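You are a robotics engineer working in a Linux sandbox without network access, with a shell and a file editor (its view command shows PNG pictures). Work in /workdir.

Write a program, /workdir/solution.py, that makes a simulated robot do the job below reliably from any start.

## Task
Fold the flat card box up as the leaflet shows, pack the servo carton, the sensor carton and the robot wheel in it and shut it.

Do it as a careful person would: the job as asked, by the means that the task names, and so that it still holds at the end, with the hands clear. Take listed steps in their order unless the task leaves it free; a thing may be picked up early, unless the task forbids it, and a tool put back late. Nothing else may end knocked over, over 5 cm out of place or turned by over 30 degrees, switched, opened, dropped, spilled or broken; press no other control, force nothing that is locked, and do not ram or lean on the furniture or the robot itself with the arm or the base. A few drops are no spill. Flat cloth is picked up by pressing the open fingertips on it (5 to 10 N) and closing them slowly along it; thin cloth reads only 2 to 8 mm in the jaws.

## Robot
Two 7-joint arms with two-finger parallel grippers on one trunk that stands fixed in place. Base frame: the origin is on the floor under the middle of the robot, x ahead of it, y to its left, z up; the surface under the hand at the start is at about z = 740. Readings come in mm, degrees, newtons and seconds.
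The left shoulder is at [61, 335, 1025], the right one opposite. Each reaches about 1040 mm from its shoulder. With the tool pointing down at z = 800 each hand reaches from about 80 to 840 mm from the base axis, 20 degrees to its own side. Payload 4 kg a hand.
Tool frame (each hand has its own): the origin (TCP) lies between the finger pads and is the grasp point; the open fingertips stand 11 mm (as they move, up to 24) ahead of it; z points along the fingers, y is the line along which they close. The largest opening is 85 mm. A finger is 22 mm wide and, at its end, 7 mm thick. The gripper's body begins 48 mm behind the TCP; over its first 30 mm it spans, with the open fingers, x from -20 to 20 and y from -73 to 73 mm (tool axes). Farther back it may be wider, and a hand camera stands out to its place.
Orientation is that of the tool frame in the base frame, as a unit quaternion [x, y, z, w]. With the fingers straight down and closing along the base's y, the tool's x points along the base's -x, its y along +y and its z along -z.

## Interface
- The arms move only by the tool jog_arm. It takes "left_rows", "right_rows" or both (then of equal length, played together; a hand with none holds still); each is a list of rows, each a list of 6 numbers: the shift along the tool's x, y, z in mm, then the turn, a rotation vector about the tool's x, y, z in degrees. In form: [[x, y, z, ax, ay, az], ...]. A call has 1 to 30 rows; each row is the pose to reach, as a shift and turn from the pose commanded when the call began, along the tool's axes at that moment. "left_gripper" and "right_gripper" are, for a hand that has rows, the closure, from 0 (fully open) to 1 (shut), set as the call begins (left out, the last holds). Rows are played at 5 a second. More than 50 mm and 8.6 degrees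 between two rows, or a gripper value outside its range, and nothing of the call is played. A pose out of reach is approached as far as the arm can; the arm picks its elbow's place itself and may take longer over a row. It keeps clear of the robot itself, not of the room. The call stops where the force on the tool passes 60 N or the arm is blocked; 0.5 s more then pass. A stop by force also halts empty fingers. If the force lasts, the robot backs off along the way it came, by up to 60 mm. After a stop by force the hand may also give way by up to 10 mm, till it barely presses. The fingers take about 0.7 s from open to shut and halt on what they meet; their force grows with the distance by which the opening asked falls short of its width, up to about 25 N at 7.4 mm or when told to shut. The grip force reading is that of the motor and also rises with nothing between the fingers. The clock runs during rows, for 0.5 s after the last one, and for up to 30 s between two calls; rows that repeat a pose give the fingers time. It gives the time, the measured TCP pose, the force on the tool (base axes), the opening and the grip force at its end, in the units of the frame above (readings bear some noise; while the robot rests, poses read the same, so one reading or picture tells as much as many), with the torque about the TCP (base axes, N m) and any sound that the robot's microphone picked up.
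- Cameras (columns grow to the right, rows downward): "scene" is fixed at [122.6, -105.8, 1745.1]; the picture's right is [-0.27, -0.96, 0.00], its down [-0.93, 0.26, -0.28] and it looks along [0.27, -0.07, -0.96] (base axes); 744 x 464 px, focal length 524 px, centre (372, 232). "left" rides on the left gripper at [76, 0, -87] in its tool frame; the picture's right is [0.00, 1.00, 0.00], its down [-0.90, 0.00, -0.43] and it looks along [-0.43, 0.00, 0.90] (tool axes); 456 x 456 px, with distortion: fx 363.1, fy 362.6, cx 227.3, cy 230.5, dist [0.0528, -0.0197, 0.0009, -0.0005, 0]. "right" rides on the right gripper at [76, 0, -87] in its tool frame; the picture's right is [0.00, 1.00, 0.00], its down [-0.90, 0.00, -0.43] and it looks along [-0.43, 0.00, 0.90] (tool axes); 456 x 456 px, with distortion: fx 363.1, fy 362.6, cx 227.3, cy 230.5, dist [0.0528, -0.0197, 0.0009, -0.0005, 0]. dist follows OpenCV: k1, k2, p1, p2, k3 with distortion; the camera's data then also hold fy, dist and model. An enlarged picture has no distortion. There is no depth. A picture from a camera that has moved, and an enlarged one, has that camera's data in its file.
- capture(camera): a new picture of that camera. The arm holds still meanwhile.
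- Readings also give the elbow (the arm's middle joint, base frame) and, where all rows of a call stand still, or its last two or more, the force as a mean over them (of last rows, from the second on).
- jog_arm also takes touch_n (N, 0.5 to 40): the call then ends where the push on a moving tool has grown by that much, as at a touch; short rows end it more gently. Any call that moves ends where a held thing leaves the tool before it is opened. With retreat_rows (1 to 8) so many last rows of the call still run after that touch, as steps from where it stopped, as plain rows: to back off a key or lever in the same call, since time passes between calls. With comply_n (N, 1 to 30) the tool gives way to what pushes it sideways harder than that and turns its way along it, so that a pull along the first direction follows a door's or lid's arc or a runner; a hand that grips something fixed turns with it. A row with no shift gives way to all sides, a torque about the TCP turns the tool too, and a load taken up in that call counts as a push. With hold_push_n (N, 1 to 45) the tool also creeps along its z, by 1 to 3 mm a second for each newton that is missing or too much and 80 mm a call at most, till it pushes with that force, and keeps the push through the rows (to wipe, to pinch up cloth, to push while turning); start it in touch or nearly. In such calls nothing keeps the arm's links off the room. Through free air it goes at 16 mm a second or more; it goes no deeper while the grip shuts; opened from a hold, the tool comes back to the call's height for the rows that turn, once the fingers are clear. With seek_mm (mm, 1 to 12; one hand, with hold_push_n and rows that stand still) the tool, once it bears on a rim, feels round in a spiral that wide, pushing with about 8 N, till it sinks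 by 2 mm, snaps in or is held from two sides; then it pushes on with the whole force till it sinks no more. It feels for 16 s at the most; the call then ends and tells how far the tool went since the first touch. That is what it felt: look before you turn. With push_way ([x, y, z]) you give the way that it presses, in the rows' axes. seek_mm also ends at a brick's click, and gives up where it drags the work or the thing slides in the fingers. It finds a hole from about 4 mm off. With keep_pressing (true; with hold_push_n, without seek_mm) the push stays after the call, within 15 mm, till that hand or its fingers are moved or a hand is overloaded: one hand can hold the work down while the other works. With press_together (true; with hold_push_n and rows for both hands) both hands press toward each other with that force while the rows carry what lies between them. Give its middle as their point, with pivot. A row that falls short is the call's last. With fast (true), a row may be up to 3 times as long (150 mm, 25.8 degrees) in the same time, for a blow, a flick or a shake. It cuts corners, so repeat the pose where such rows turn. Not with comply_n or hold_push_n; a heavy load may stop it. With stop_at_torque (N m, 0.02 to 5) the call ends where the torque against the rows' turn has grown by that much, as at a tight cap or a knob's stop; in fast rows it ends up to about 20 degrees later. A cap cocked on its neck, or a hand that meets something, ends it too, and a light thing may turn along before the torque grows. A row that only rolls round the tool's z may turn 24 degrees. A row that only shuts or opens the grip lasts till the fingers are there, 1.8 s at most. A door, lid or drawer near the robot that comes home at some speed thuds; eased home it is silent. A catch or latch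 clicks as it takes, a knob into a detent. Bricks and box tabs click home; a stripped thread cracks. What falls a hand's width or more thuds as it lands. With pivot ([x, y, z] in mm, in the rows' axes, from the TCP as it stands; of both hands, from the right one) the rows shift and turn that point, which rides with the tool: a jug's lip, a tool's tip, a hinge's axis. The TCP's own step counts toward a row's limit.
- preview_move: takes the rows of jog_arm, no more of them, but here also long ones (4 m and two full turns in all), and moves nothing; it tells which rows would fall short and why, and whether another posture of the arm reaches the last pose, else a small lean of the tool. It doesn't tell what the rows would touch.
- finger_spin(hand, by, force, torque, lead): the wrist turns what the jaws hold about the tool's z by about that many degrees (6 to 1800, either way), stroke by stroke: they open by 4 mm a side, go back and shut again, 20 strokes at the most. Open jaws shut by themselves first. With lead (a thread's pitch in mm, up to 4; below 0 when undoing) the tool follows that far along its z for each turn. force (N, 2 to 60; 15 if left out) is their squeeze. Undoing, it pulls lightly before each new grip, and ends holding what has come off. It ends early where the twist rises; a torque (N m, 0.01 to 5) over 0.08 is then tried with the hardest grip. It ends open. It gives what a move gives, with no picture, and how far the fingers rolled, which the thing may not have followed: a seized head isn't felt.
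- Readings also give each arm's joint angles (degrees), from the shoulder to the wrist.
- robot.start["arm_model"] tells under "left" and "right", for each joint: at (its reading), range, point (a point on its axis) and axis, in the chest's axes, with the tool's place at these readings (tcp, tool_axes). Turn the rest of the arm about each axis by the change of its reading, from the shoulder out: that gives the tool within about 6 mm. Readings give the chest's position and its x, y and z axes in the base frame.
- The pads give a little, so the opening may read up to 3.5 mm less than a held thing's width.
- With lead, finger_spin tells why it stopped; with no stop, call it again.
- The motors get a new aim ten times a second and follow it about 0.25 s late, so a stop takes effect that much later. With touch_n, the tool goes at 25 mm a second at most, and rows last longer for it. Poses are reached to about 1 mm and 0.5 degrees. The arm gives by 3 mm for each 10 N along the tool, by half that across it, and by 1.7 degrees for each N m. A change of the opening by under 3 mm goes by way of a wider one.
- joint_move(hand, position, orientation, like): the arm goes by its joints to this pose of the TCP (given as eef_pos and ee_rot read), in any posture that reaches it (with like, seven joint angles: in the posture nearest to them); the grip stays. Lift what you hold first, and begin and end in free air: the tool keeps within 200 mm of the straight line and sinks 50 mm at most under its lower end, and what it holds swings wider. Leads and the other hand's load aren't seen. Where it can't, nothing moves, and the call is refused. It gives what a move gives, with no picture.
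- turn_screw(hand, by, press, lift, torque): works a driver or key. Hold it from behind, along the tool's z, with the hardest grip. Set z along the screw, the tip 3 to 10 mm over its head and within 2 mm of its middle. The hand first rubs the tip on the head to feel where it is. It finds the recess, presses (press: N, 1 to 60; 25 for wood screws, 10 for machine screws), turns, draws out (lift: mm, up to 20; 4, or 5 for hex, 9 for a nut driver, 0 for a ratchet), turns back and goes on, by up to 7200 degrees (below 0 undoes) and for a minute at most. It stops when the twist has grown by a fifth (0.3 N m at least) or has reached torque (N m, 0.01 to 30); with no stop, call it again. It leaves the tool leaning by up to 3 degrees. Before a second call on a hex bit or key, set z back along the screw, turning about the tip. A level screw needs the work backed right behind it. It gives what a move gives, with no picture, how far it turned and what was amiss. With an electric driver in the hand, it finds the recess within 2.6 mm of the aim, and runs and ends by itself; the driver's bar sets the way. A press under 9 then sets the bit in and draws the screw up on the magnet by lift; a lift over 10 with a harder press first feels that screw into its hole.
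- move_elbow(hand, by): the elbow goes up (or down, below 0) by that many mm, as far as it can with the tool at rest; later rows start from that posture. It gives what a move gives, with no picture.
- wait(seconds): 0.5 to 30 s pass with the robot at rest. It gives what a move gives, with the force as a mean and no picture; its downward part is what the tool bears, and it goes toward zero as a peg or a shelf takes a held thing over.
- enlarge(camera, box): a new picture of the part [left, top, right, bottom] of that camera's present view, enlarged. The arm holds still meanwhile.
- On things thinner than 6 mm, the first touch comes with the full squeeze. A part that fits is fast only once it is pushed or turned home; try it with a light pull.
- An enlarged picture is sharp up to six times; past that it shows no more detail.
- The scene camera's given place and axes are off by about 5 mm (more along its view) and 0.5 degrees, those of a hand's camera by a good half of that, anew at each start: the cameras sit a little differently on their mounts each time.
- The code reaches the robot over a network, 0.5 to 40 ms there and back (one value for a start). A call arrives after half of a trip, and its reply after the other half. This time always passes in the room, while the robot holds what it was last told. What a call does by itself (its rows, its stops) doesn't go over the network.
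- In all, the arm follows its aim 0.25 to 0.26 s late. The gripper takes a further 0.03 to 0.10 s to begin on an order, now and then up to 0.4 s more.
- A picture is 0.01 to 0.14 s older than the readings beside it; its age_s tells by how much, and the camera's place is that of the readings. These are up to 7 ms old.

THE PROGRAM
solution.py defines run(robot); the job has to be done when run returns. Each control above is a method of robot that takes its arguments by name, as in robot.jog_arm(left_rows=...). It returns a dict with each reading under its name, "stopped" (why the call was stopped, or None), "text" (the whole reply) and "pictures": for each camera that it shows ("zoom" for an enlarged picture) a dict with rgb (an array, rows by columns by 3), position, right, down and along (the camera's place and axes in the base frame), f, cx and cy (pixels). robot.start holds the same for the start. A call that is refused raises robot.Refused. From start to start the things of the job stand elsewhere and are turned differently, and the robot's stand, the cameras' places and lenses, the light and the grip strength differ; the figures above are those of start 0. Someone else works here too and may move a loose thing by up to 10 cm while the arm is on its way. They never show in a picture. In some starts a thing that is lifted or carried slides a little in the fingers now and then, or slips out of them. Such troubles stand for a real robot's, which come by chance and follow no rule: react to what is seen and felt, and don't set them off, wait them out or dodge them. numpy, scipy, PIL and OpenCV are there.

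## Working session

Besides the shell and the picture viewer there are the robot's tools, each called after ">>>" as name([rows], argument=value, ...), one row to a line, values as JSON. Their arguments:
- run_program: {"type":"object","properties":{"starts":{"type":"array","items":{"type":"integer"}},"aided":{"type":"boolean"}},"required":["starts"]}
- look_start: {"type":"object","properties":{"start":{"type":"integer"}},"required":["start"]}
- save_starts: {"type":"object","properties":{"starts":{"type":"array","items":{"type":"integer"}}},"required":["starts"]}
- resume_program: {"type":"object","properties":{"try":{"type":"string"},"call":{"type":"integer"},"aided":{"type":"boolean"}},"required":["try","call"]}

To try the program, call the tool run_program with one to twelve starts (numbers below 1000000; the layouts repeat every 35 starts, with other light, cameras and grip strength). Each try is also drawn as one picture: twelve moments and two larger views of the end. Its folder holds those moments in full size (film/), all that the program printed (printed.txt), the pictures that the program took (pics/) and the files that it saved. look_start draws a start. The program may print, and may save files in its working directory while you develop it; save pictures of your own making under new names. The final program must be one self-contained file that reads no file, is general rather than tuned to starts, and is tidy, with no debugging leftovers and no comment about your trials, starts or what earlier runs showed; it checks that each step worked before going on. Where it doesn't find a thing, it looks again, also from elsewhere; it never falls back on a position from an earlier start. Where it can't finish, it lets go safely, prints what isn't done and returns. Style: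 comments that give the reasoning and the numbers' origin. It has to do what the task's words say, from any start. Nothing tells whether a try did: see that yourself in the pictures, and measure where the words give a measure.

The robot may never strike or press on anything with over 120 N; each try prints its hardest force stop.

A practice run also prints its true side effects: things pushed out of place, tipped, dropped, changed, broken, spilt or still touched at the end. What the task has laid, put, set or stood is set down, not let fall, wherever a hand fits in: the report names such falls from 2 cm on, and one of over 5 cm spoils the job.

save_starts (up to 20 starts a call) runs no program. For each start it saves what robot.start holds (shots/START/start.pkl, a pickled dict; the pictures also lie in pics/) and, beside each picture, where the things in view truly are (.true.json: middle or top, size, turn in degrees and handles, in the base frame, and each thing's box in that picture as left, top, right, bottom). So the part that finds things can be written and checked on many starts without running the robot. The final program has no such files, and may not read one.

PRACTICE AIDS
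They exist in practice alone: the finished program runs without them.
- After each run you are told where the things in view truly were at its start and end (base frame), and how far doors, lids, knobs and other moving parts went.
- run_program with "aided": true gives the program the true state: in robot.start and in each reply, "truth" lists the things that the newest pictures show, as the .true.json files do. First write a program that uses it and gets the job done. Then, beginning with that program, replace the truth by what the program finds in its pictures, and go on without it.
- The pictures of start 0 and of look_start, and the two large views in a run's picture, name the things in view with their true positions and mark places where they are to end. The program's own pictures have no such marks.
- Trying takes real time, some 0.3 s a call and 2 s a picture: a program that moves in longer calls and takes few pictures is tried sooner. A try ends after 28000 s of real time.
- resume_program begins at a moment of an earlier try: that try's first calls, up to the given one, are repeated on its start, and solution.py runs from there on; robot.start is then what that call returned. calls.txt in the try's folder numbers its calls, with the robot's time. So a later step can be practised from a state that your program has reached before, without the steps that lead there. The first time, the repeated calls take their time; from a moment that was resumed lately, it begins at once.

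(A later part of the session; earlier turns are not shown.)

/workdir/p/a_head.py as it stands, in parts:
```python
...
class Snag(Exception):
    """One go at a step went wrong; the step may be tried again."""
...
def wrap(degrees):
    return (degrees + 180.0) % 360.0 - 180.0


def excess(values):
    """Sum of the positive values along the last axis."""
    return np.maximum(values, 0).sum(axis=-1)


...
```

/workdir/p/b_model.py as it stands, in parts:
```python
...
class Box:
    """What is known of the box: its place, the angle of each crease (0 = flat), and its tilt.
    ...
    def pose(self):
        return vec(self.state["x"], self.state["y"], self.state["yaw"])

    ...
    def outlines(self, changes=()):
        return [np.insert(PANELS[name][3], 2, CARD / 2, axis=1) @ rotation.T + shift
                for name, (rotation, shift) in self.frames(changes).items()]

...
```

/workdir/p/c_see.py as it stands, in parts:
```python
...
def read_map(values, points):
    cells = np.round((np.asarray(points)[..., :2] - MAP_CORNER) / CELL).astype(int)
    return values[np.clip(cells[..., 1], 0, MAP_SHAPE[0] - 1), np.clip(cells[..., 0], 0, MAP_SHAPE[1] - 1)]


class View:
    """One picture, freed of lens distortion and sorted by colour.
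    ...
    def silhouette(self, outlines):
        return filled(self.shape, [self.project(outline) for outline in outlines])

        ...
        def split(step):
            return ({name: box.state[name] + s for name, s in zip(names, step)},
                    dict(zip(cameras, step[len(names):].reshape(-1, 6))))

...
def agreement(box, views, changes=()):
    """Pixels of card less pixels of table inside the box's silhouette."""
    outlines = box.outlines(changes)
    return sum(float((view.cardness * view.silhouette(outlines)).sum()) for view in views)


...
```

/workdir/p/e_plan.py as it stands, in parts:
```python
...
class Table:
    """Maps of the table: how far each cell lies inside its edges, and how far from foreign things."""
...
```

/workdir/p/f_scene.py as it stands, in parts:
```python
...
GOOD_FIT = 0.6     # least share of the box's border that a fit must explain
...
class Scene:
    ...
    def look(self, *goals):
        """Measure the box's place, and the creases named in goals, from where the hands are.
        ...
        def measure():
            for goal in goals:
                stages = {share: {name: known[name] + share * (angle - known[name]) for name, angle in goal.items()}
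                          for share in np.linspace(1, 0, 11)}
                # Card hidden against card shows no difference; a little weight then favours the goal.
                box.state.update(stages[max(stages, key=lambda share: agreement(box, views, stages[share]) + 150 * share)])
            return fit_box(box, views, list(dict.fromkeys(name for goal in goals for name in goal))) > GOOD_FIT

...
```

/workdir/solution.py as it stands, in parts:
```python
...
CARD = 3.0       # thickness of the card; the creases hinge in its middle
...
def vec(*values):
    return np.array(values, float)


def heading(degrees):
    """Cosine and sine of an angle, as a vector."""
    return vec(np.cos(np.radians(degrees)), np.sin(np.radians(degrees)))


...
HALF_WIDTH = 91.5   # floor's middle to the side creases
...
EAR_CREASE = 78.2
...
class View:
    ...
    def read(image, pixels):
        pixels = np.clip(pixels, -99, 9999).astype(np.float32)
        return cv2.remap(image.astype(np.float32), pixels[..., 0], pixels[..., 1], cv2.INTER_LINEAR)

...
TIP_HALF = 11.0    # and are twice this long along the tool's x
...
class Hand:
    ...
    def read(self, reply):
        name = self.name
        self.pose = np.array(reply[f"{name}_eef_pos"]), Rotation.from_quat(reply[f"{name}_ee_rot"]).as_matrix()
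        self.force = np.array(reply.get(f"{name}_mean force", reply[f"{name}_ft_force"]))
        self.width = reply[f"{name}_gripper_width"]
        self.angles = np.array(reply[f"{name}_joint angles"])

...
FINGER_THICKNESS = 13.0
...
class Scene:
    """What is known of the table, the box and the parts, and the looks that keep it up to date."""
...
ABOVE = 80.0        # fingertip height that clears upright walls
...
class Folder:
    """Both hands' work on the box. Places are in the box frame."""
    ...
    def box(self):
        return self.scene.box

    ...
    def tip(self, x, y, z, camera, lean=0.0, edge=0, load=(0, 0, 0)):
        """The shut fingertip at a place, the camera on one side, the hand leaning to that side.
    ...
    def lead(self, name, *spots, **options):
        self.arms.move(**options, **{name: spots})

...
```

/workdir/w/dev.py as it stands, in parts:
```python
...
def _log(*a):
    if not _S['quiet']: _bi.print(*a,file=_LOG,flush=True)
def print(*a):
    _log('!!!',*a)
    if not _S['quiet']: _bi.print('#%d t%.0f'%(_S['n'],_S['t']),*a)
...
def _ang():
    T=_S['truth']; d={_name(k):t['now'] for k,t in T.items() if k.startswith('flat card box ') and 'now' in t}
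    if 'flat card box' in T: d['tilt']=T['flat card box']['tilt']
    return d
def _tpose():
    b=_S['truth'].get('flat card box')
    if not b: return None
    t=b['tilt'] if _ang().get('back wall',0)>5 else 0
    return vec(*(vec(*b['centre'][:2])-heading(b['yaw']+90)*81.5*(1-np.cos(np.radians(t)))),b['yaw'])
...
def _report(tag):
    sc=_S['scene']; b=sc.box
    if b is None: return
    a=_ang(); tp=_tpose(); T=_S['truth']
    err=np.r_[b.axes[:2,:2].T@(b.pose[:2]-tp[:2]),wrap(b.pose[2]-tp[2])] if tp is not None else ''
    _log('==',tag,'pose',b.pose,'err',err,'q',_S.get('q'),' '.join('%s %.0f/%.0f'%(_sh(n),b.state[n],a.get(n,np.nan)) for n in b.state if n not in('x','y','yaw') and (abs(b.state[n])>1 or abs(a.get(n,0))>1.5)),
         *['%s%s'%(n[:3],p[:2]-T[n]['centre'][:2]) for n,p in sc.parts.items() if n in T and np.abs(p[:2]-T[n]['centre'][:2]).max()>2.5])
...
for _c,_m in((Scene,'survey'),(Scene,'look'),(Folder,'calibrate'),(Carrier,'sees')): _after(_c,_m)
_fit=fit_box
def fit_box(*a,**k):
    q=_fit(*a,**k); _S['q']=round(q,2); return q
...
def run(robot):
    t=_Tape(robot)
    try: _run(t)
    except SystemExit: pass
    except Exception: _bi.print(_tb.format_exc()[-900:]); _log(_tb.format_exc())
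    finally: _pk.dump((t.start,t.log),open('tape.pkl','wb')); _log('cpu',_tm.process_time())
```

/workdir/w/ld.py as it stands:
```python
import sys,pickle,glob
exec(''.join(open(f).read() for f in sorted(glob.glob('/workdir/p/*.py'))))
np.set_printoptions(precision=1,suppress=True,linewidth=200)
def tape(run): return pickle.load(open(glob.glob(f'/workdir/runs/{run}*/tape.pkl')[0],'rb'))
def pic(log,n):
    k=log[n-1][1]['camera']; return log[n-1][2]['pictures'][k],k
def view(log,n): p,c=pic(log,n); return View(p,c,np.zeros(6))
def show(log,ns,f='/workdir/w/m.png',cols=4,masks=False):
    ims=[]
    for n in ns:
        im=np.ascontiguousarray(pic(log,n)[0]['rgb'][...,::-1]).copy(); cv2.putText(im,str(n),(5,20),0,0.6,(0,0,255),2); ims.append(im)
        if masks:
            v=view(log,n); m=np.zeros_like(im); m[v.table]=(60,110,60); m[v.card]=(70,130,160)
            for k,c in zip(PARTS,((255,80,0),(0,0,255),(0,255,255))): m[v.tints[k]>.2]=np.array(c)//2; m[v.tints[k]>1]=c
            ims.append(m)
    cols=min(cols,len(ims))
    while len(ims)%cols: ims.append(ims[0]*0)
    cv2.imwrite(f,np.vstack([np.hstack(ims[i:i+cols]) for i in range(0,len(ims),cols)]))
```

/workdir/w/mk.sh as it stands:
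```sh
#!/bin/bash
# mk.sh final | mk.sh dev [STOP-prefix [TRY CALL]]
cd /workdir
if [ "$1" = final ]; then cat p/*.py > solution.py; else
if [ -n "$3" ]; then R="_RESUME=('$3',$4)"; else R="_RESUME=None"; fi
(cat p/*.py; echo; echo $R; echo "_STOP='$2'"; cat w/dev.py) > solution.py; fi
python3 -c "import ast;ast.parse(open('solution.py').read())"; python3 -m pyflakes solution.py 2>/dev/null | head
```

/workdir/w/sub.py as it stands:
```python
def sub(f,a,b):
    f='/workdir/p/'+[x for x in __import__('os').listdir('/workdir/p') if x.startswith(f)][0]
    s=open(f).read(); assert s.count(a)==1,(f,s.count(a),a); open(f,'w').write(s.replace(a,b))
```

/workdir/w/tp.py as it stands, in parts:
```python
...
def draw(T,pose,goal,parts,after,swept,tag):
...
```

View /workdir/w/m.png

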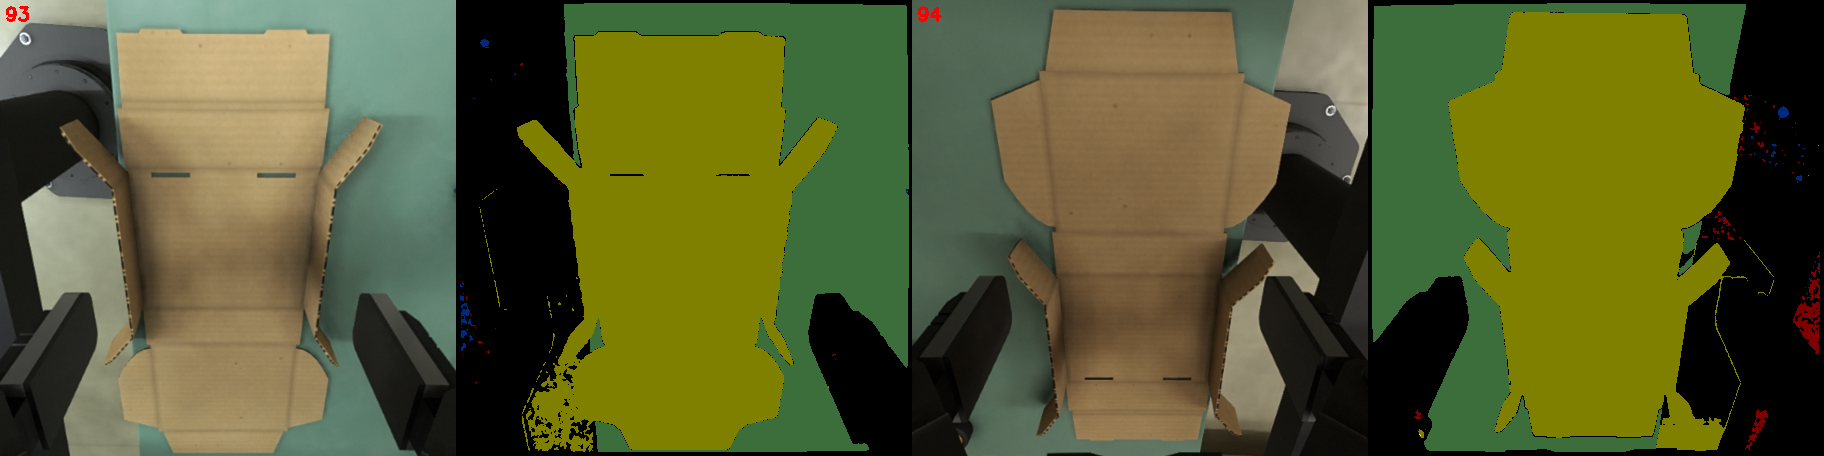

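```bash
cd /workdir && python3 - <<'E'
s=open('w/dev.py').read()
s=s.replace("_fit=fit_box\n","""_LOOKS=[]; _lk=Scene.look
def _run(self,*goals):
    rec=dict(n=_S['n'],goals=goals,known=dict(self.box.state),mounts={k:v.copy() for k,v in self.arms.mounts.items()}); _LOOKS.append(rec)
    try: return _lk(self,*goals)
    finally: rec.update(truth=_ang(),tpose=_tpose(),est=dict(self.box.state))
Scene.look=_run
_fit=fit_box
""")
s=s.replace("finally: _pk.dump((t.start,t.log),open('tape.pkl','wb'));","finally: _pk.dump(_LOOKS,open('looks.pkl','wb')); _pk.dump((t.start,t.log),open('tape.pkl','wb'));")
open('w/dev.py','w').write(s)
E
cat > w/replay.py <<'E'
# replay RUN: run the present code offline against a tape, until the calls differ; writes looks.pkl beside it (if missing) and /tmp/rp/log.txt
import sys,os,glob,pickle,shutil
run_=os.path.basename(glob.glob(f'/workdir/runs/{sys.argv[1]}*')[0]); os.makedirs('/tmp/rp/'+run_,exist_ok=True); os.chdir('/tmp/rp/'+run_)
exec(''.join(open(f).read() for f in sorted(glob.glob('/workdir/p/*.py')))+"\n_RESUME=None\n_STOP=''\n"+open('/workdir/w/dev.py').read())
class Fake:
    class Refused(Exception): pass
    def __init__(s): s.start,s.log=pickle.load(open(f'/workdir/runs/{run_}/tape.pkl','rb')); s.i=0
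    def __getattr__(s,name):
        def f(**k):
            if s.i>=len(s.log) or s.log[s.i][0]!=name: _bi.print('diverged at',s.i+1); raise SystemExit
            r=s.log[s.i][2]; s.i+=1
            if not isinstance(r,dict): raise s.Refused(r)
            return r
        return f
run(Fake())
if not os.path.exists(f'/workdir/runs/{run_}/looks.pkl'): shutil.copy('looks.pkl',f'/workdir/runs/{run_}/')
E
(for r in 23 33 15 19; do python3 w/replay.py 047_start$r | tail -1 | cut -c1-80; done) > /tmp/a.txt 2>&1 &
(for r in 21 31 6 27; do python3 w/replay.py 047_start$r | tail -1 | cut -c1-80; done) > /tmp/b.txt 2>&1; wait; cat /tmp/a.txt /tmp/b.txt; ls runs/047*/looks.pkl | wc -l
cat > w/x1.py <<'E'
def _sw(self,name,camera,pending):
    sx=1
    def at(angle, z=22.0, r=38):
        c, s = heading(angle)
        along, normal = vec(-sx * s, camera[1] * c), vec(sx * c, camera[1] * s)
        finger = CARD / 2 + FINGER_THICKNESS * abs(c) + TIP_HALF * abs(s)
        return self.tip(*(vec(sx * (HALF_WIDTH + CARD / 2), camera[1] * EAR_CREASE) + r * along + finger * normal), z, camera)
    self.lead(name, at(-70, ABOVE), at(-70), speed=125)
    for a in (-40,-25,-15,-8,0,7,15,25,35):
        self.lead(name,at(a),speed=60)
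        _log('   ANG',a,[round(_ang()[k],1) for k in('near side','near back ear','back wall','lid')])
    raise SystemExit
Folder.sweep_ears=_sw
E
w/mk.sh dev "" 047_start31 143 && cat w/x1.py >> solution.py
grep -E "set_down|!!!" runs/047_start33/log.txt | cut -c1-170 | head -8; grep -B4 -m1 "fell short" runs/047_start33/log.txt | cut -c1-200;  grep -E "out of reach" runs/047_start*/log.txt | cut -c1-260
```

```text
#446 t832 The box is folded, packed and shut.
#336 t730 Not done: fold the wings in; fold the flap in; set the tray on its flo
#212 t462 Not done: fold the ears in; square the sides; roll the front wall over
#384 t768 The box is folded, packed and shut.
#383 t753 The box is folded, packed and shut.
#351 t784 Not done: fold the wings in; fold the flap in; set the tray on its flo
#353 t701 The box is folded, packed and shut.
#384 t747 The box is folded, packed and shut.
8
#23 t64 set_down<bring L[-438.  -111.2    3.5] F[-1.  -0.5  0.1] w44 stopped in row 2 (left hand): the force on the tool changed by as much as was asked; the commanded po
#38 t95 set_down<bring L[-369.6 -114.1   26.9] F[1.2 0.2 0. ] w36 stopped in row 1 (left hand): the force on the tool changed by as much as was asked; the commanded pose 
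#40 t101 set_down<bring L[-108.9 -143.2    6.1] F[ 1.  -0.7  0.8] w36 stopped in row 2 (left hand): the force on the tool changed by as much as was asked; the commanded p
!!! Trying to place the blank: the sensor carton has met something on its way down.
#55 t121 set_down<bring L[-368.7 -114.1   26.2] F[ 0.1 -0.6 -0.2] w36 stopped in row 1 (left hand): the force on the tool changed by as much as was asked; the commanded p
#57 t126 set_down<bring L[-112.3 -147.5    4.4] F[0.6 0.2 0.8] w36 stopped in row 2 (left hand): the force on the tool changed by as much as was asked; the commanded pose
!!! Trying to place the blank: the sensor carton has met something on its way down.
#72 t146 set_down<bring L[-368.8 -115.     4.2] F[0.6 0.1 0.9] w36 stopped in row 2 (left hand): the force on the tool changed by as much as was asked; the commanded pose
#293 t588 pinned<fold_pair R[-57.3 214.7   9.7] F[0.3 0.2 0.2] w0
#294 t589 pinned<fold_pair R[-56.9 216.5  80.3] F[ 0.8  1.2 -1.3] w0
#295 t590 fold_pair<fold_wings L[ 62.6 215.1 136.5] F[-0.5  0.  -1. ] w0 R[-147.3  214.4  138.5] F[ 0.2 -0.3  0.1] w0 left hand out of reach, approached as far as the arm can: row 3 (row 3: the arm wo
#296 t590 lift<hover L[ 61.3 214.8 140.2] F[-0.7 -0.   0.5] w0 R[-147.3  214.3  144.5] F[ 0.8 -0.2 -0.7] w0 left hand out of reach, approached as far as the arm can: row 1 (row 1: the arm would meet t
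!!! Trying to fold the wings in: the left hand fell short.
runs/047_start33/log.txt:#295 t590 fold_pair<fold_wings L[ 62.6 215.1 136.5] F[-0.5  0.  -1. ] w0 R[-147.3  214.4  138.5] F[ 0.2 -0.3  0.1] w0 left hand out of reach, approached as far as the arm can: row 3 (row 3: the arm would meet the other arm; short by 6.
runs/047_start33/log.txt:#296 t590 lift<hover L[ 61.3 214.8 140.2] F[-0.7 -0.   0.5] w0 R[-147.3  214.3  144.5] F[ 0.8 -0.2 -0.7] w0 left hand out of reach, approached as far as the arm can: row 1 (row 1: the arm would meet the other arm; short by 6.0 mm and 0
runs/047_start33/log.txt:#320 t662 fold_pair<fold_wings L[ 49.7 176.1 152.6] F[ 0.3 -0.4  0.5] w0 R[-132.9  216.   149.8] F[ 0.4 -0.2  0. ] w0 left hand out of reach, approached as far as the arm can: row 8 (row 8: the arm would meet the other arm; short by 3.
runs/047_start33/log.txt:#330 t708 fold_pair<fold_wings L[ 52.  179.3 150. ] F[0.  0.  0.2] w0 R[-147.8  213.6  140. ] F[-0.5 -0.1  0.2] w0 left hand out of reach, approached as far as the arm can: row 9 (row 9: the arm would meet the other arm; short by 39.0 
```

>>> resume_program(try="047_start31", call=143, aided=true)

```text
start 31: the program ran to its end; ended at 308 s after 18 calls; force stops 0; side effects: none; picture: runs/048_start31/film.png
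truly, at the start (base frame, mm): flat card box middle [428.0, -207.0, 741.0], turned 158.0 degrees; servo carton middle [488.0, 43.0, 752.0], turned -13.0 degrees; flat card box inside top [428.0, -209.0, 743.0], turned 158.0 degrees; sensor carton middle [292.0, 207.0, 750.0], turned -163.0 degrees; robot wheel middle [487.0, 127.0, 750.0], turned -173.0 degrees; box leaflet middle [715.0, -274.0, 873.0], turned -90.0 degrees; flat card box left back ear middle [498.0, -351.0, 741.0], turned to 0.0 degrees (shut 90.0, open 0.0); flat card box left side middle [538.0, -251.0, 741.0], turned to 0.0 degrees (shut 90.0, open 0.0); flat card box left lid wing middle [448.0, -447.0, 741.0], turned to 0.0 degrees (shut 90.0, open 0.0); flat card box back wall middle [388.0, -308.0, 741.0], turned to -0.0 degrees (shut 90.0, open 0.0); flat card box left front ear middle [578.0, -151.0, 741.0], turned to -0.0 degrees (shut 90.0, open 0.0); flat card box lid middle [350.0, -404.0, 741.0], turned to 0.0 degrees (shut 90.0, open 0.0); flat card box front wall middle [468.0, -107.0, 741.0], turned to -0.0 degrees (shut 90.0, open 0.0); flat card box wall top middle [479.0, -79.0, 741.0], turned to -0.0 degrees (shut 90.0, open 0.0); flat card box right back ear middle [279.0, -263.0, 741.0], turned to 0.0 degrees (shut 90.0, open 0.0); flat card box lid flap middle [313.0, -495.0, 741.0], turned to 0.0 degrees (shut 90.0, open 0.0)
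truly, at the end (base frame, mm): flat card box middle [412.0, 11.0, 742.0], turned -180.0 degrees; servo carton middle [700.0, 189.0, 752.0], turned 0.0 degrees; flat card box inside top [412.0, 9.0, 743.0], turned -180.0 degrees; sensor carton middle [631.0, 189.0, 750.0], turned -150.0 degrees; robot wheel middle [693.0, 108.0, 750.0], turned -173.0 degrees; flat card box right front ear middle [302.0, 111.0, 768.0], turned to -39.0 degrees (shut 90.0, open 0.0); flat card box front wall middle [411.0, 119.0, 742.0], turned to -0.0 degrees (shut 90.0, open 0.0); flat card box lid middle [413.0, -200.0, 741.0], turned to 0.0 degrees (shut 90.0, open 0.0); flat card box left front ear middle [520.0, 114.0, 768.0], turned to -34.5 degrees (shut 90.0, open 0.0); flat card box wall top middle [411.0, 149.0, 742.0], turned to 0.7 degrees (shut 90.0, open 0.0); flat card box right side middle [321.0, 11.0, 768.0], turned to 91.3 degrees (shut 90.0, open 0.0); flat card box inner wall middle [411.0, 179.0, 742.0], turned to 0.2 degrees (shut 90.0, open 0.0); flat card box lid flap middle [414.0, -299.0, 742.0], turned to 0.0 degrees (shut 90.0, open 0.0); flat card box left side middle [504.0, 12.0, 768.0], turned to 89.3 degrees (shut 90.0, open 0.0); flat card box right lid wing middle [306.0, -204.0, 742.0], turned to 0.3 degrees (shut 90.0, open 0.0); flat card box right back ear middle [324.0, -97.0, 768.0], turned to 4.5 degrees (shut 90.0, open 0.0)
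truly, parts that move: flat card box left back ear turns from 90 (shut) to 0 (open) degrees: 0 at the start, -68 to 0.1 on the way, -34.5 at the end; flat card box left side turns from 90 (shut) to 0 (open) degrees: 0 at the start, 0 to 157.8 on the way, 89.3 at the end; flat card box left lid wing turns from 90 (shut) to 0 (open) degrees: 0 at the start, 0 to 0.2 on the way, 0.2 at the end; flat card box back wall turns from 90 (shut) to 0 (open) degrees: -0 at the start, -0 to 0.2 on the way, -0 at the end; flat card box left front ear turns from 90 (shut) to 0 (open) degrees: -0 at the start, -68.1 to -0 on the way, -34.5 at the end; flat card box lid turns from 90 (shut) to 0 (open) degrees: 0 at the start, -0.1 to 0 on the way, 0 at the end; flat card box front wall turns from 90 (shut) to 0 (open) degrees: -0 at the start, -0.1 to 0.1 on the way, -0 at the end; flat card box wall top turns from 90 (shut) to 0 (open) degrees: -0 at the start, -0.3 to 0.7 on the way, 0.7 at the end
```

```bash
cd /workdir; sed -e 's/_sw<fold_ears//' runs/048_start31/log.txt | awk '/ANG/{print p,$0;next}{p=$0}' | cut -c1-170; grep -m2 -A3 -E "^#(36|37) " runs/047_start33/log.txt | cut -c1-150 | head -5; grep -E "swing<hover" runs/047_start33/log.txt | sed -n '/#28[0-9]/p' | cut -c1-130; python3 - <<'E'
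exec(open('/workdir/w/ld.py').read())
st,log=tape('047_start33')
for n in (294,295):
    r=log[n-1][2]; print(n,[ (k,r[k]) for k in ('left_joint angles','left_elbow','left_eef_pos','right_joint angles','right_elbow','right_eef_pos')])
st,log=tape('047_start19')
for n,l in enumerate(log):
    r=l[2]
    if l[0]=='jog_arm' and 'left_rows' in l[1] and 'right_rows' in l[1] and l[1].get('left_gripper')==1 and abs(r['left_eef_pos'][2]-904)<5: print(n+1,[r[k] for k in ('left_joint angles','left_elbow','left_eef_pos','right_joint angles','right_elbow','right_eef_pos')])
E
```

```text
#145 t292  R[130.5  95.1  22.2] F[ 0.4  0.4 -0.8] w0    ANG -40 [90.9, -39.0, 0.1, -0.1]
#146 t293  R[124.3 105.2  23.4] F[ 0.  -0.6 -0.3] w0 nbe -30    ANG -25 [90.9, -29.9, 0.1, -0.1]
#147 t294  R[117.7 110.7  22.1] F[0.3 0.5 0.1] w0 nbe -18    ANG -15 [90.9, -17.8, 0.1, -0.1]
#148 t295  R[114.6 114.2  22.2] F[ 0.6 -0.4 -0.5] w0 nbe -12    ANG -8 [90.9, -12.5, 0.1, -0.1]
#149 t296  R[108.2 117.1  22.2] F[0.2 0.2 0.2] w0 nbe -4    ANG 0 [91.1, -4.2, 0.1, -0.1]
#150 t296  R[103.6 117.9  22.4] F[0.2 0.2 0.3] w0 nbe 2    ANG 7 [91.4, 2.1, 0.1, -0.1]
#151 t297  R[ 99.9 119.8  22.7] F[ 0.3  0.6 -0.1] w0 nbe 8 ns 92    ANG 15 [91.5, 8.3, 0.1, -0.1]
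#152 t298  R[ 93.5 120.3  22.8] F[0.5 0.1 1. ] w0 nbe 18    ANG 25 [91.7, 18.2, 0.1, -0.1]
#153 t298  R[ 86.5 119.2  23.1] F[ 0.6 -0.2  0.2] w0 nbe 29    ANG 35 [92.0, 28.7, 0.1, -0.1]
#36 t90 stay<take L[-108.4 -140.7    6.2] F[-0.1 -0.3  0. ] w36
#37 t94 carry<bring L[-370.  -113.5   38.4] F[ 0.2  0.7 -0.5] w36
#38 t95 set_down<bring L[-369.6 -114.1   26.9] F[1.2 0.2 0. ] w36 stopped in row 1 (left hand): the force on the tool changed by as much as was asked;
#39 t99 carry<bring L[-109.3 -143.5   40.7] F[-0.  -0.9 -0.1] w36
#40 t101 set_down<bring L[-108.9 -143.2    6.1] F[ 1.  -0.7  0.8] w36 stopped in row 2 (left hand): the force on the tool changed by as much as was as
294 [('left_joint angles', [69.6, 56.7, 25.1, 55.4, -21.8, 72.0, 119.0]), ('left_elbow', [192.3, 1.7, 1252.4]), ('left_eef_pos', [382.5, -224.0, 844.2]), ('right_joint angles', [-3.7, 46.1, -35.2, 85.7, 29.5, 57.7, -26.4]), ('right_elbow', [358.7, -355.9, 1318.1]), ('right_eef_pos', [563.3, -182.9, 844.3])]
295 [('left_joint angles', [61.7, 57.6, 24.3, 41.8, -20.6, 83.7, 121.4]), ('left_elbow', [235.1, 18.8, 1248.1]), ('left_eef_pos', [446.6, -208.5, 900.5]), ('right_joint angles', [1.6, 53.2, -35.6, 57.4, 28.5, 77.2, -19.0]), ('right_elbow', [398.5, -326.4, 1277.6]), ('right_eef_pos', [651.0, -160.5, 902.5])]
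84 [[33.7, 21.2, -25.7, 111.7, 11.8, 49.7, 115.1], [185.0, 254.0, 1418.1], [280.6, 31.0, 906.0], [29.2, 43.6, -18.7, 71.1, 13.8, 67.5, -49.2], [316.1, -193.8, 1331.0], [503.3, 27.2, 902.2]]
101 [[27.2, 29.1, -23.0, 98.5, 13.3, 55.2, 125.6], [242.5, 244.5, 1394.5], [384.2, 26.6, 905.9], [28.0, 55.2, -15.3, 46.5, 12.9, 79.6, -39.9], [368.1, -173.5, 1267.7], [603.1, 26.2, 901.5]]
243 [[53.9, 43.0, -21.9, 73.0, 16.0, 66.8, 104.0], [233.4, 103.7, 1333.8], [292.8, -181.8, 903.0], [5.3, 30.5, -18.8, 95.2, 11.4, 56.3, -28.8], [269.2, -318.5, 1386.5], [498.3, -187.3, 904.7]]
260 [[48.8, 48.9, -20.4, 61.0, 16.1, 72.5, 113.4], [271.3, 94.6, 1302.8], [381.7, -183.9, 901.4], [6.0, 40.3, -15.8, 76.7, 11.3, 64.6, -23.7], [329.3, -306.9, 1345.6], [588.4, -190.5, 902.6]]
```

```bash
cd /workdir
python3 - <<'E'
exec(open('/workdir/w/ld.py').read())
st,log=tape('047_start33')
for n in list(range(272,284))+[290,291,292]+list(range(317,322)):
    r=log[n-1][2]
    if 'left_eef_pos' in r: print(n,log[n-1][0][:3],'L',vec(*r['left_eef_pos']).round(),vec(*r['left_joint angles']).round(),'R',vec(*r['right_eef_pos']).round(),vec(*r['right_joint angles']).round())
print(log[294][2]['text'][-420:])
print(st['arm_model']['left']['range'])
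E
grep -E "^== (survey|cal)" runs/047_start33/log.txt | cut -c1-80;  sed -n '/#296/,/#317/p' runs/047_start33/log.txt | grep -v -E "swing|hover" | cut -c1-150 | tail -14
```

```text
272 joi L [437. 113. 994.] [  17.   21.  -18.   92.    7.   68. -139.] R [ 510. -209.  994.] [  2.  25. -19.  86.   8.  70. -99.]
275 jog L [436. 113. 994.] [  17.   21.  -18.   92.    7.   68. -139.] R [ 511. -209.  994.] [   2.   25.  -19.   85.    8.   70. -100.]
276 joi L [436. 113. 994.] [ 14.  22. -23.  92.   9.  68. 129.] R [ 511. -209.  994.] [   2.   25.  -19.   85.    8.   70. -100.]
277 joi L [436. 113. 994.] [ 14.  22. -23.  92.   9.  68. 129.] R [ 511. -209.  994.] [  2.  26. -19.  85.   9.  71. -10.]
278 jog L [ 365. -227.  905.] [ 54.  54. -20.  50.  16.  79.  98.] R [ 565. -182.  903.] [  6.  38. -17.  82.  12.  62. -13.]
279 jog L [ 365. -227.  906.] [ 54.  53. -20.  51.  16.  78.  98.] R [ 565. -181.  779.] [ -2.  52. -33.  88.  34.  51. -30.]
280 jog L [ 364. -228.  906.] [ 54.  53. -20.  51.  16.  78.  98.] R [ 564. -181.  766.] [ -2.  53. -32.  89.  35.  48. -30.]
281 jog L [ 365. -226.  773.] [ 54.  61. -18.  60.  17.  62.  96.] R [ 564. -181.  766.] [ -2.  53. -32.  89.  35.  48. -30.]
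282 jog L [ 364. -227.  765.] [ 54.  62. -17.  60.  17.  61.  96.] R [ 564. -181.  766.] [ -2.  53. -32.  89.  35.  48. -30.]
283 jog L [ 368. -226.  765.] [ 54.  62. -17.  60.  18.  61.  96.] R [ 564. -181.  766.] [ -2.  53. -32.  89.  35.  48. -30.]
290 jog L [ 448. -210.  772.] [ 63.  65.  24.  51. -23.  68. 124.] R [ 564. -181.  766.] [ -2.  53. -32.  89.  35.  48. -30.]
291 jog L [ 448. -210.  772.] [ 63.  65.  24.  51. -23.  68. 124.] R [ 564. -181.  766.] [ -2.  53. -32.  89.  35.  48. -30.]
292 jog L [ 382. -224.  844.] [ 70.  57.  25.  56. -22.  72. 119.] R [ 564. -181.  766.] [ -2.  53. -32.  89.  35.  48. -30.]
317 jog L [437. 113. 993.] [  17.   21.  -18.   92.    7.   68. -140.] R [ 511. -209.  994.] [  2.  25. -19.  85.   8.  71. -99.]
318 joi L [436. 113. 994.] [ 14.  22. -23.  91.   9.  69. 128.] R [ 511. -209.  994.] [  2.  25. -19.  85.   8.  71. -99.]
319 joi L [436. 113. 994.] [ 14.  22. -23.  91.   9.  69. 128.] R [ 511. -209.  994.] [  1.  26. -21.  85.   9.  71. -10.]
320 jog L [ 450. -168.  917.] [ 44.  52. -20.  50.  16.  79. 107.] R [ 637. -165.  914.] [  6.  48. -22.  61.  17.  74. -13.]
321 jog L [ 450. -168.  917.] [ 44.  52. -20.  50.  16.  79. 107.] R [ 637. -166.  920.] [  6.  47. -22.  61.  17.  75. -13.]
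2, 0.1]
right_ft_torque: [0.03, 0.01, 0.0]
right_gripper_width: 0.1
right_gripper_force: 18.6
right_joint angles: [1.6, 53.2, -35.6, 57.4, 28.5, 77.2, -19.0]
right_elbow: [398.5, -326.4, 1277.6]
left joints allow a turn about the tool's z of: [40.0, -310.0]
right joints allow a turn about the tool's z of: [0.0, -210.0]
chest position: [0.0, -0.1, 1024.8]
chest axes: [[1.0, 0.0, 0.0], [0.0, 1.0, 0.0], [0.0, 0.0, 1.0]]
[[-175.0, 175.0], [-126.0, 126.0], [-175.0, 175.0], [2.0, 145.0], [-175.0, 175.0], [-117.0, 117.0], [-175.0, 175.0]]
== survey pose [ 578.8 -105.6 -121.9] err [-0.2 -0.3  0.1] q 1.0 
== calibrate pose [ 460.2   15.2 -167. ] err [-1.2  0.   0. ] q 1.0  rob[-2.6 -2
!!! Trying to fold the wings in: the left hand fell short.
#301 t601 fold_pair<fold_wings L[149.6 215.2 139.6] F[-0.5 -0.7  0.2] w0 R[-56.6 215.3 139.6] F[0.2 0.7 0.4] w0
#302 t603 pinned<fold_pair R[-57.6 213.8  14.9] F[ 0.3 -0.6 -0.4] w0
#303 t605 pinned<fold_pair R[-58.  214.5   2.2] F[ 0.1  1.1 33.6] w0
#304 t606 pry<bend L[147.6 215.1   9.5] F[ 0.1 -0.2  1. ] w0
#305 t607 pry<bend L[147.1 215.2   0.8] F[ 1.1 -0.1  0. ] w0
#306 t609 pry<bend L[130.8 213.9   0.8] F[-0.1  0.4 -0.3] w0
#307 t611 pry<bend L[119.8 213.8   1. ] F[-0.2 -0.  -0. ] w0
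#308 t612 pry<bend L[108.5 213.3   1.5] F[ 0.   0.1 -0.1] w0
#309 t614 pinned<fold_pair R[-57.4 215.3  10.8] F[ 0.2 -0.9  0.6] w0
#310 t615 pinned<fold_pair R[-57.  214.8  82.7] F[-0.2  0.7 -0.4] w0
== look pose [ 458.9   15.1 -167. ] err [-0.2  0.3  0. ] q 1.0 fw 90/90 wt 86/91 iw 84/88 bw 34/35 ns 91/91 nw 101/100 nbe 89/88 nfe 88/90 fs 90/90 fb
!!! Trying to fold the wings in: the finger does not find the card's edge.
```

```bash
cd /workdir && cat > /tmp/hook.py <<'E'
_pk0=Table.parking
def _pp(self,name,parts,swept,yaw=0.0):
    r=_pk0(self,name,parts,swept,yaw)
    if _S['n']>12:
        _bi.print(_S['n'],name,r,{k[:3]:v for k,v in parts.items()})
        if name.startswith('sens'):
            import tp_draw
    return r
E
python3 - <<'E'
import sys,re
src=open('/workdir/w/replay.py').read().replace("run(Fake())","""
_pk0=Table.parking
def _pp(self,name,parts,swept,yaw=0.0):
    r=_pk0(self,name,parts,swept,yaw)
    if _S['n']>12:
        _bi.print(_S['n'],name,r,{k[:3]:v for k,v in parts.items()})
        if name.startswith('sens'):
            g={}; t=open('/workdir/w/tp.py').read(); exec(t[t.index('def draw'):t.index('def plan')],globals())
            cv2.imwrite('/workdir/w/m.png',draw(self,_S['scene'].box.pose,vec(464,18,192),parts,{**parts,name:r[0]},swept,'33')); raise SystemExit
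    return r
Table.parking=_pp
run(Fake())""")
sys.argv=['x','047_start33']; exec(src)
E
```

```text
17 servo carton (array([ 716.,  324., -150.]), np.float32(0.0)) {'ser': array([347.8, -13.1, 147.2]), 'sen': array([518.2,  62.6,  83.6]), 'rob': array([620.9, 174.9, 138.6])}
33 sensor carton (array([676., 268.,  60.]), np.float32(0.0)) {'ser': array([715.6, 325.7,  29.6]), 'sen': array([517.6,  62.5,  84.9]), 'rob': array([620.9, 174.9, 138.6])}
diverged at 36
```

View /workdir/w/m.png

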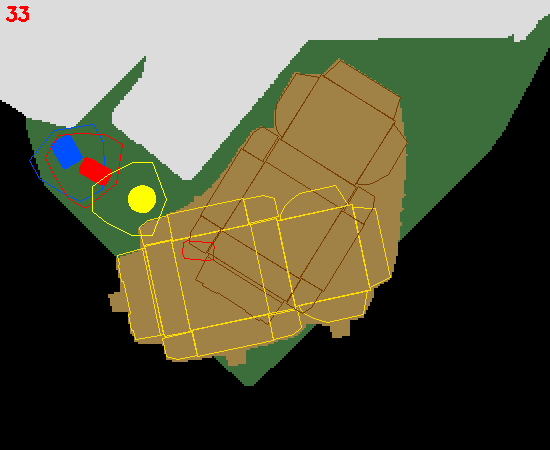

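```bash
cd /workdir && python3 - <<'E'
import re,glob,collections,numpy as np
D=collections.defaultdict(list)
for r in ('047_start23','047_start19','047_start21','047_start6','047_start27'):
    prev=None;k=0
    for l in open(f'runs/{r}/log.txt'):
        m=re.match(r'#\d+ t\d+ (\S+)',l)
        if not m: continue
        who=m.group(1); k=k+1 if who==prev else 0; prev=who
        for h,F in re.findall(r'([LR])\[[^\]]*\] F\[([^\]]*)\]',l):
            f=np.linalg.norm([float(x) for x in F.split()])
            D[(who,k,h)].append(f)
for k,v in D.items():
    if max(v)>6.5 and not k[0].startswith(('pinned','slide','pry')): print(k,len(v),'%.0f..%.0f'%(min(v),max(v)))
E
python3 - <<'E'
exec(open('/workdir/w/ld.py').read())
import glob
# colour of card versus floor, per run
for r in sorted(glob.glob('/workdir/runs/047*')):
    st,log=pickle.load(open(r+'/tape.pkl','rb')); L=pickle.load(open(r+'/looks.pkl','rb'))
    rec=[x for x in L if x['goals']][0]; out=[]
    for n in (rec['n']+1,rec['n']+2):
        p,c=pic(log,n); v=View(p,c,rec['mounts'][c]); b=Box(rec['tpose']); b.state.update(rec['truth']); s=v.silhouette(b.outlines())
        rgb=cv2.GaussianBlur(cv2.undistort(np.ascontiguousarray(p['rgb']),v.lens,np.array(p['dist'])).astype(np.float32),(0,0),.7); lg=np.log(rgb+3); R,G=lg[...,0]-lg[...,1],lg[...,1]-lg[...,2]
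        R-=np.median(R[v.table]); G-=np.median(G[v.table])
        ins=cv2.erode(s,np.ones((9,9),np.uint8))>0; ins&=rgb.max(2)>30; o=(cv2.dilate(s,np.ones((9,9),np.uint8))==0)&~v.table&(rgb.max(2)>70)
        q=lambda a,m,ps:np.round(np.percentile(a[m],ps),2).tolist() if m.sum() else None
        out.append(f'card R{q(R,ins,(2,50,98))} G{q(G,ins,(2,50,98))} other R{q(R,o,(50,90,98))} G{q(G,o,(50,90,98))} false {(v.card&o).sum()}')
    print(r[-7:],out[0]); print('       ',out[1])
E
```

```text
('bend<fold_pair', 1, 'L') 10 6..21
('bend<fold_pair', 2, 'L') 10 6..12
('bend<fold_pair', 1, 'R') 10 10..18
('bend<fold_pair', 2, 'R') 10 10..11
('square_sides<_run_code', 1, 'L') 5 7..8
('square_sides<_run_code', 4, 'L') 5 3..8
('roll_front<_run_code', 3, 'L') 5 7..8
('lock_front<_run_code', 1, 'L') 10 1..7
('lock_front<_run_code', 2, 'L') 5 5..7
('lock_front<_run_code', 4, 'L') 5 1..11
('lock_front<_run_code', 5, 'L') 5 1..7
('raise_back<_run_code', 1, 'L') 5 11..12
('raise_back<_run_code', 2, 'L') 5 12..14
('raise_back<_run_code', 3, 'L') 5 12..14
('shut_lid<_run_code', 3, 'R') 5 12..16
('shut_lid<_run_code', 5, 'R') 5 14..18
('shut_lid<_run_code', 6, 'L') 5 9..11
('shut_lid<_run_code', 7, 'L') 5 9..11
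start15 card R[0.4, 0.42, 0.5] G[0.18, 0.22, 0.31] other R[0.25, 0.26, 0.27] G[0.01, 0.07, 0.08] false 0
        card R[0.41, 0.44, 0.5] G[0.2, 0.23, 0.31] other R[0.25, 0.27, 0.27] G[-0.03, 0.02, 0.06] false 9
start19 card R[0.4, 0.42, 0.53] G[0.17, 0.22, 0.34] other R[0.26, 0.28, 0.29] G[0.0, 0.07, 0.08] false 0
        card R[0.41, 0.42, 0.51] G[0.2, 0.23, 0.34] other R[0.26, 0.27, 0.33] G[-0.0, 0.04, 0.07] false 2
start21 card R[0.39, 0.42, 0.5] G[0.19, 0.23, 0.3] other R[0.25, 0.44, 0.47] G[-0.07, 0.2, 0.26] false 658
        card R[0.4, 0.43, 0.5] G[0.2, 0.23, 0.31] other R[0.26, 0.27, 0.32] G[-0.06, -0.03, -0.0] false 0
start23 card R[0.41, 0.43, 0.52] G[0.19, 0.22, 0.33] other R[0.26, 0.27, 0.27] G[0.0, 0.06, 0.07] false 0
        card R[0.41, 0.43, 0.5] G[0.2, 0.22, 0.31] other R[0.26, 0.27, 0.28] G[-0.02, 0.03, 0.07] false 1
start27 card R[0.4, 0.43, 0.52] G[0.19, 0.22, 0.32] other R[0.26, 0.27, 0.28] G[0.0, 0.07, 0.08] false 0
        card R[0.4, 0.43, 0.51] G[0.2, 0.22, 0.3] other R[0.25, 0.26, 0.27] G[-0.03, 0.03, 0.07] false 36
start31 card R[0.39, 0.41, 0.51] G[0.19, 0.24, 0.34] other R[0.27, 0.41, 0.46] G[-0.01, 0.18, 0.34] false 341
        card R[0.39, 0.41, 0.48] G[0.19, 0.23, 0.31] other R[0.24, 1.26, 1.32] G[-0.08, 0.03, 0.07] false 0
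start33 card R[0.38, 0.41, 0.53] G[0.16, 0.22, 0.33] other R[0.25, 0.3, 0.41] G[-0.02, 0.07, 1.76] false 339
        card R[0.41, 0.42, 0.52] G[0.19, 0.22, 0.33] other R[0.27, 0.29, 0.4] G[0.01, 0.06, 0.14] false 135
_start6 card R[0.4, 0.43, 0.51] G[0.19, 0.23, 0.32] other R[0.25, 0.27, 0.36] G[0.0, 0.07, 0.27] false 227
        card R[0.4, 0.43, 0.49] G[0.19, 0.22, 0.29] other R[0.25, 0.26, 1.23] G[-0.02, 0.03, 0.07] false 37
```

```bash
cd /workdir && python3 - <<'E'
import sys; sys.path.insert(0,'w')
from sub import sub
# vision
sub('c','''        # +1 on card, -1 on the table, in between on their blurred border, 0 on anything else.
''','''        # +1 on card, -1 on the table and on other bright things, in between on the blurred border
        # of card and table, and 0 on what is dark, like the fingers, which may hide card.
        bright = rgb.max(axis=2) > 0.6 * np.median(rgb.max(axis=2)[greenish if seen else lit])
''')
sub('c','''        self.cardness = np.where(self.card | self.table | border, np.clip((red - 0.23) / 0.18, -1, 1), 0).astype(np.float32)
''','''        self.cardness = np.where(self.card | self.table | border, np.clip((red - 0.23) / 0.18, -1, 1),
                                 -1.0 * bright).astype(np.float32)
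''')
sub('f','''        def measure():
            for goal in goals:
                stages = {share: {name: known[name] + share * (angle - known[name]) for name, angle in goal.items()}
                          for share in np.linspace(1, 0, 11)}
                # Card hidden against card shows no difference; a little weight then favours the goal.
                box.state.update(stages[max(stages, key=lambda share: agreement(box, views, stages[share]) + 150 * share)])
            return fit_box(box, views, list(dict.fromkeys(name for goal in goals for name in goal))) > GOOD_FIT
''','''        def measure():
            for _ in range(3):  # the angles are judged anew if the box turns out to have moved
                before = box.pose
                for goal in goals:
                    stages = {share: {name: known[name] + share * (angle - known[name]) for name, angle in goal.items()}
                              for share in np.linspace(1, 0, 11)}
                    # Card hidden against card shows no difference; a little weight then favours the goal.
                    box.state.update(stages[max(stages, key=lambda share: agreement(box, views, stages[share]) + 150 * share)])
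                quality = fit_box(box, views, list(dict.fromkeys(name for goal in goals for name in goal)))
                if abs((box.pose - before) * (1, 1, 3)).max() < 4:
                    break
            return quality > GOOD_FIT
''')
sub('e','(taken, 8))','(taken, 16))')
sub('e','flaws = excess(8 - read_map(others','flaws = excess(12 - read_map(others')
E
cat > w/tl.py <<'E'
# tl.py RUNGLOB [thr]: rerun recorded looks with the present code, starting from the true state before
exec(open('/workdir/w/ld.py').read())
thr=float(sys.argv[2]) if len(sys.argv)>2 else 6
class A:
    def __init__(s,log,rec): s.log,s.n,s.m=log,rec['n'],rec['mounts']; s.hands=['left','right']
    def view(s,c): s.n+=1; p,k=pic(s.log,s.n); return View(p,k,s.m[k].copy())
    def swing(s,*a): raise Snag('lookout')
_f=fit_box; Q=[0]
def fit_box(*a,**k): Q[0]=_f(*a,**k); return Q[0]
for r in sorted(glob.glob(f'/workdir/runs/{sys.argv[1]}/looks.pkl')):
    st,log=pickle.load(open(r.replace('looks','tape'),'rb')); L=pickle.load(open(r,'rb')); worst=np.zeros(3); qs=[]; prev=None
    for rec in L:
        sc=Scene(A(log,rec)); sc.note_parts=lambda v:None; sc.box=Box((0,0,0)); sc.box.state.update(rec['known'])
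        if prev: sc.box.state.update(prev['truth'])
        prev=rec
        try: sc.look(*rec['goals'])
        except Snag as e: print(r[14:-10],rec['n'],e); continue
        b=sc.box; e=np.r_[b.pose[:2]-rec['tpose'][:2],wrap(b.pose[2]-rec['tpose'][2])]; worst=np.maximum(worst,abs(e)); qs.append(Q[0])
        bad=['%s %.0f/%.0f'%(n,b.state[n],rec['truth'].get(n,0)) for n in dict.fromkeys(n for g in rec['goals'] for n in g) if abs(b.state[n]-rec['truth'].get(n,0))>thr]
        if bad or abs(e).max()>2: print('  ',r[14:-10],rec['n'],e,'q%.2f'%Q[0],*bad)
    print(r[14:-10],'worst',worst,'min q %.2f'%min(qs))
E
python3 w/tl.py "047_start[13]*" > /tmp/a.txt & python3 w/tl.py "047_start[26]*"; wait; cat /tmp/a.txt
```

```text
   047_start21 193 [-0.3  0.3 -0.2] q0.99 wall top 29/55 inner wall 61/32
047_start21 worst [0.9 1.2 0.4] min q 0.99
   047_start23 256 [ 0.   0.6 -0.4] q1.00 wall top 49/55 inner wall 40/32
047_start23 worst [0.9 1.1 0.5] min q 0.98
   047_start27 194 [0.6 0.4 0.1] q1.00 wall top 27/55 inner wall 64/32
047_start27 worst [1.  0.9 0.3] min q 0.99
047_start6 worst [1.4 1.1 0.6] min q 1.00
047_start15 worst [0.7 1.1 0.4] min q 0.98
   047_start19 220 [0.4 0.1 0.3] q0.99 wall top 87/94
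047_start19 worst [0.6 1.1 0.4] min q 0.95
   047_start31 166 [ 0.5 -0.2 -0.1] q0.99 far back ear 64/-34
   047_start31 194 [-0.3  0.3  0. ] q1.00 far front ear 76/91
   047_start31 238 [-0.5  0.1  0.2] q1.00 wall top 27/55 inner wall 63/32
   047_start31 264 [-0.1 -0.1  0.3] q1.00 wall top 87/93
047_start31 worst [0.8 0.9 0.5] min q 0.95
047_start33 worst [1.2 0.8 0.4] min q 0.99
```

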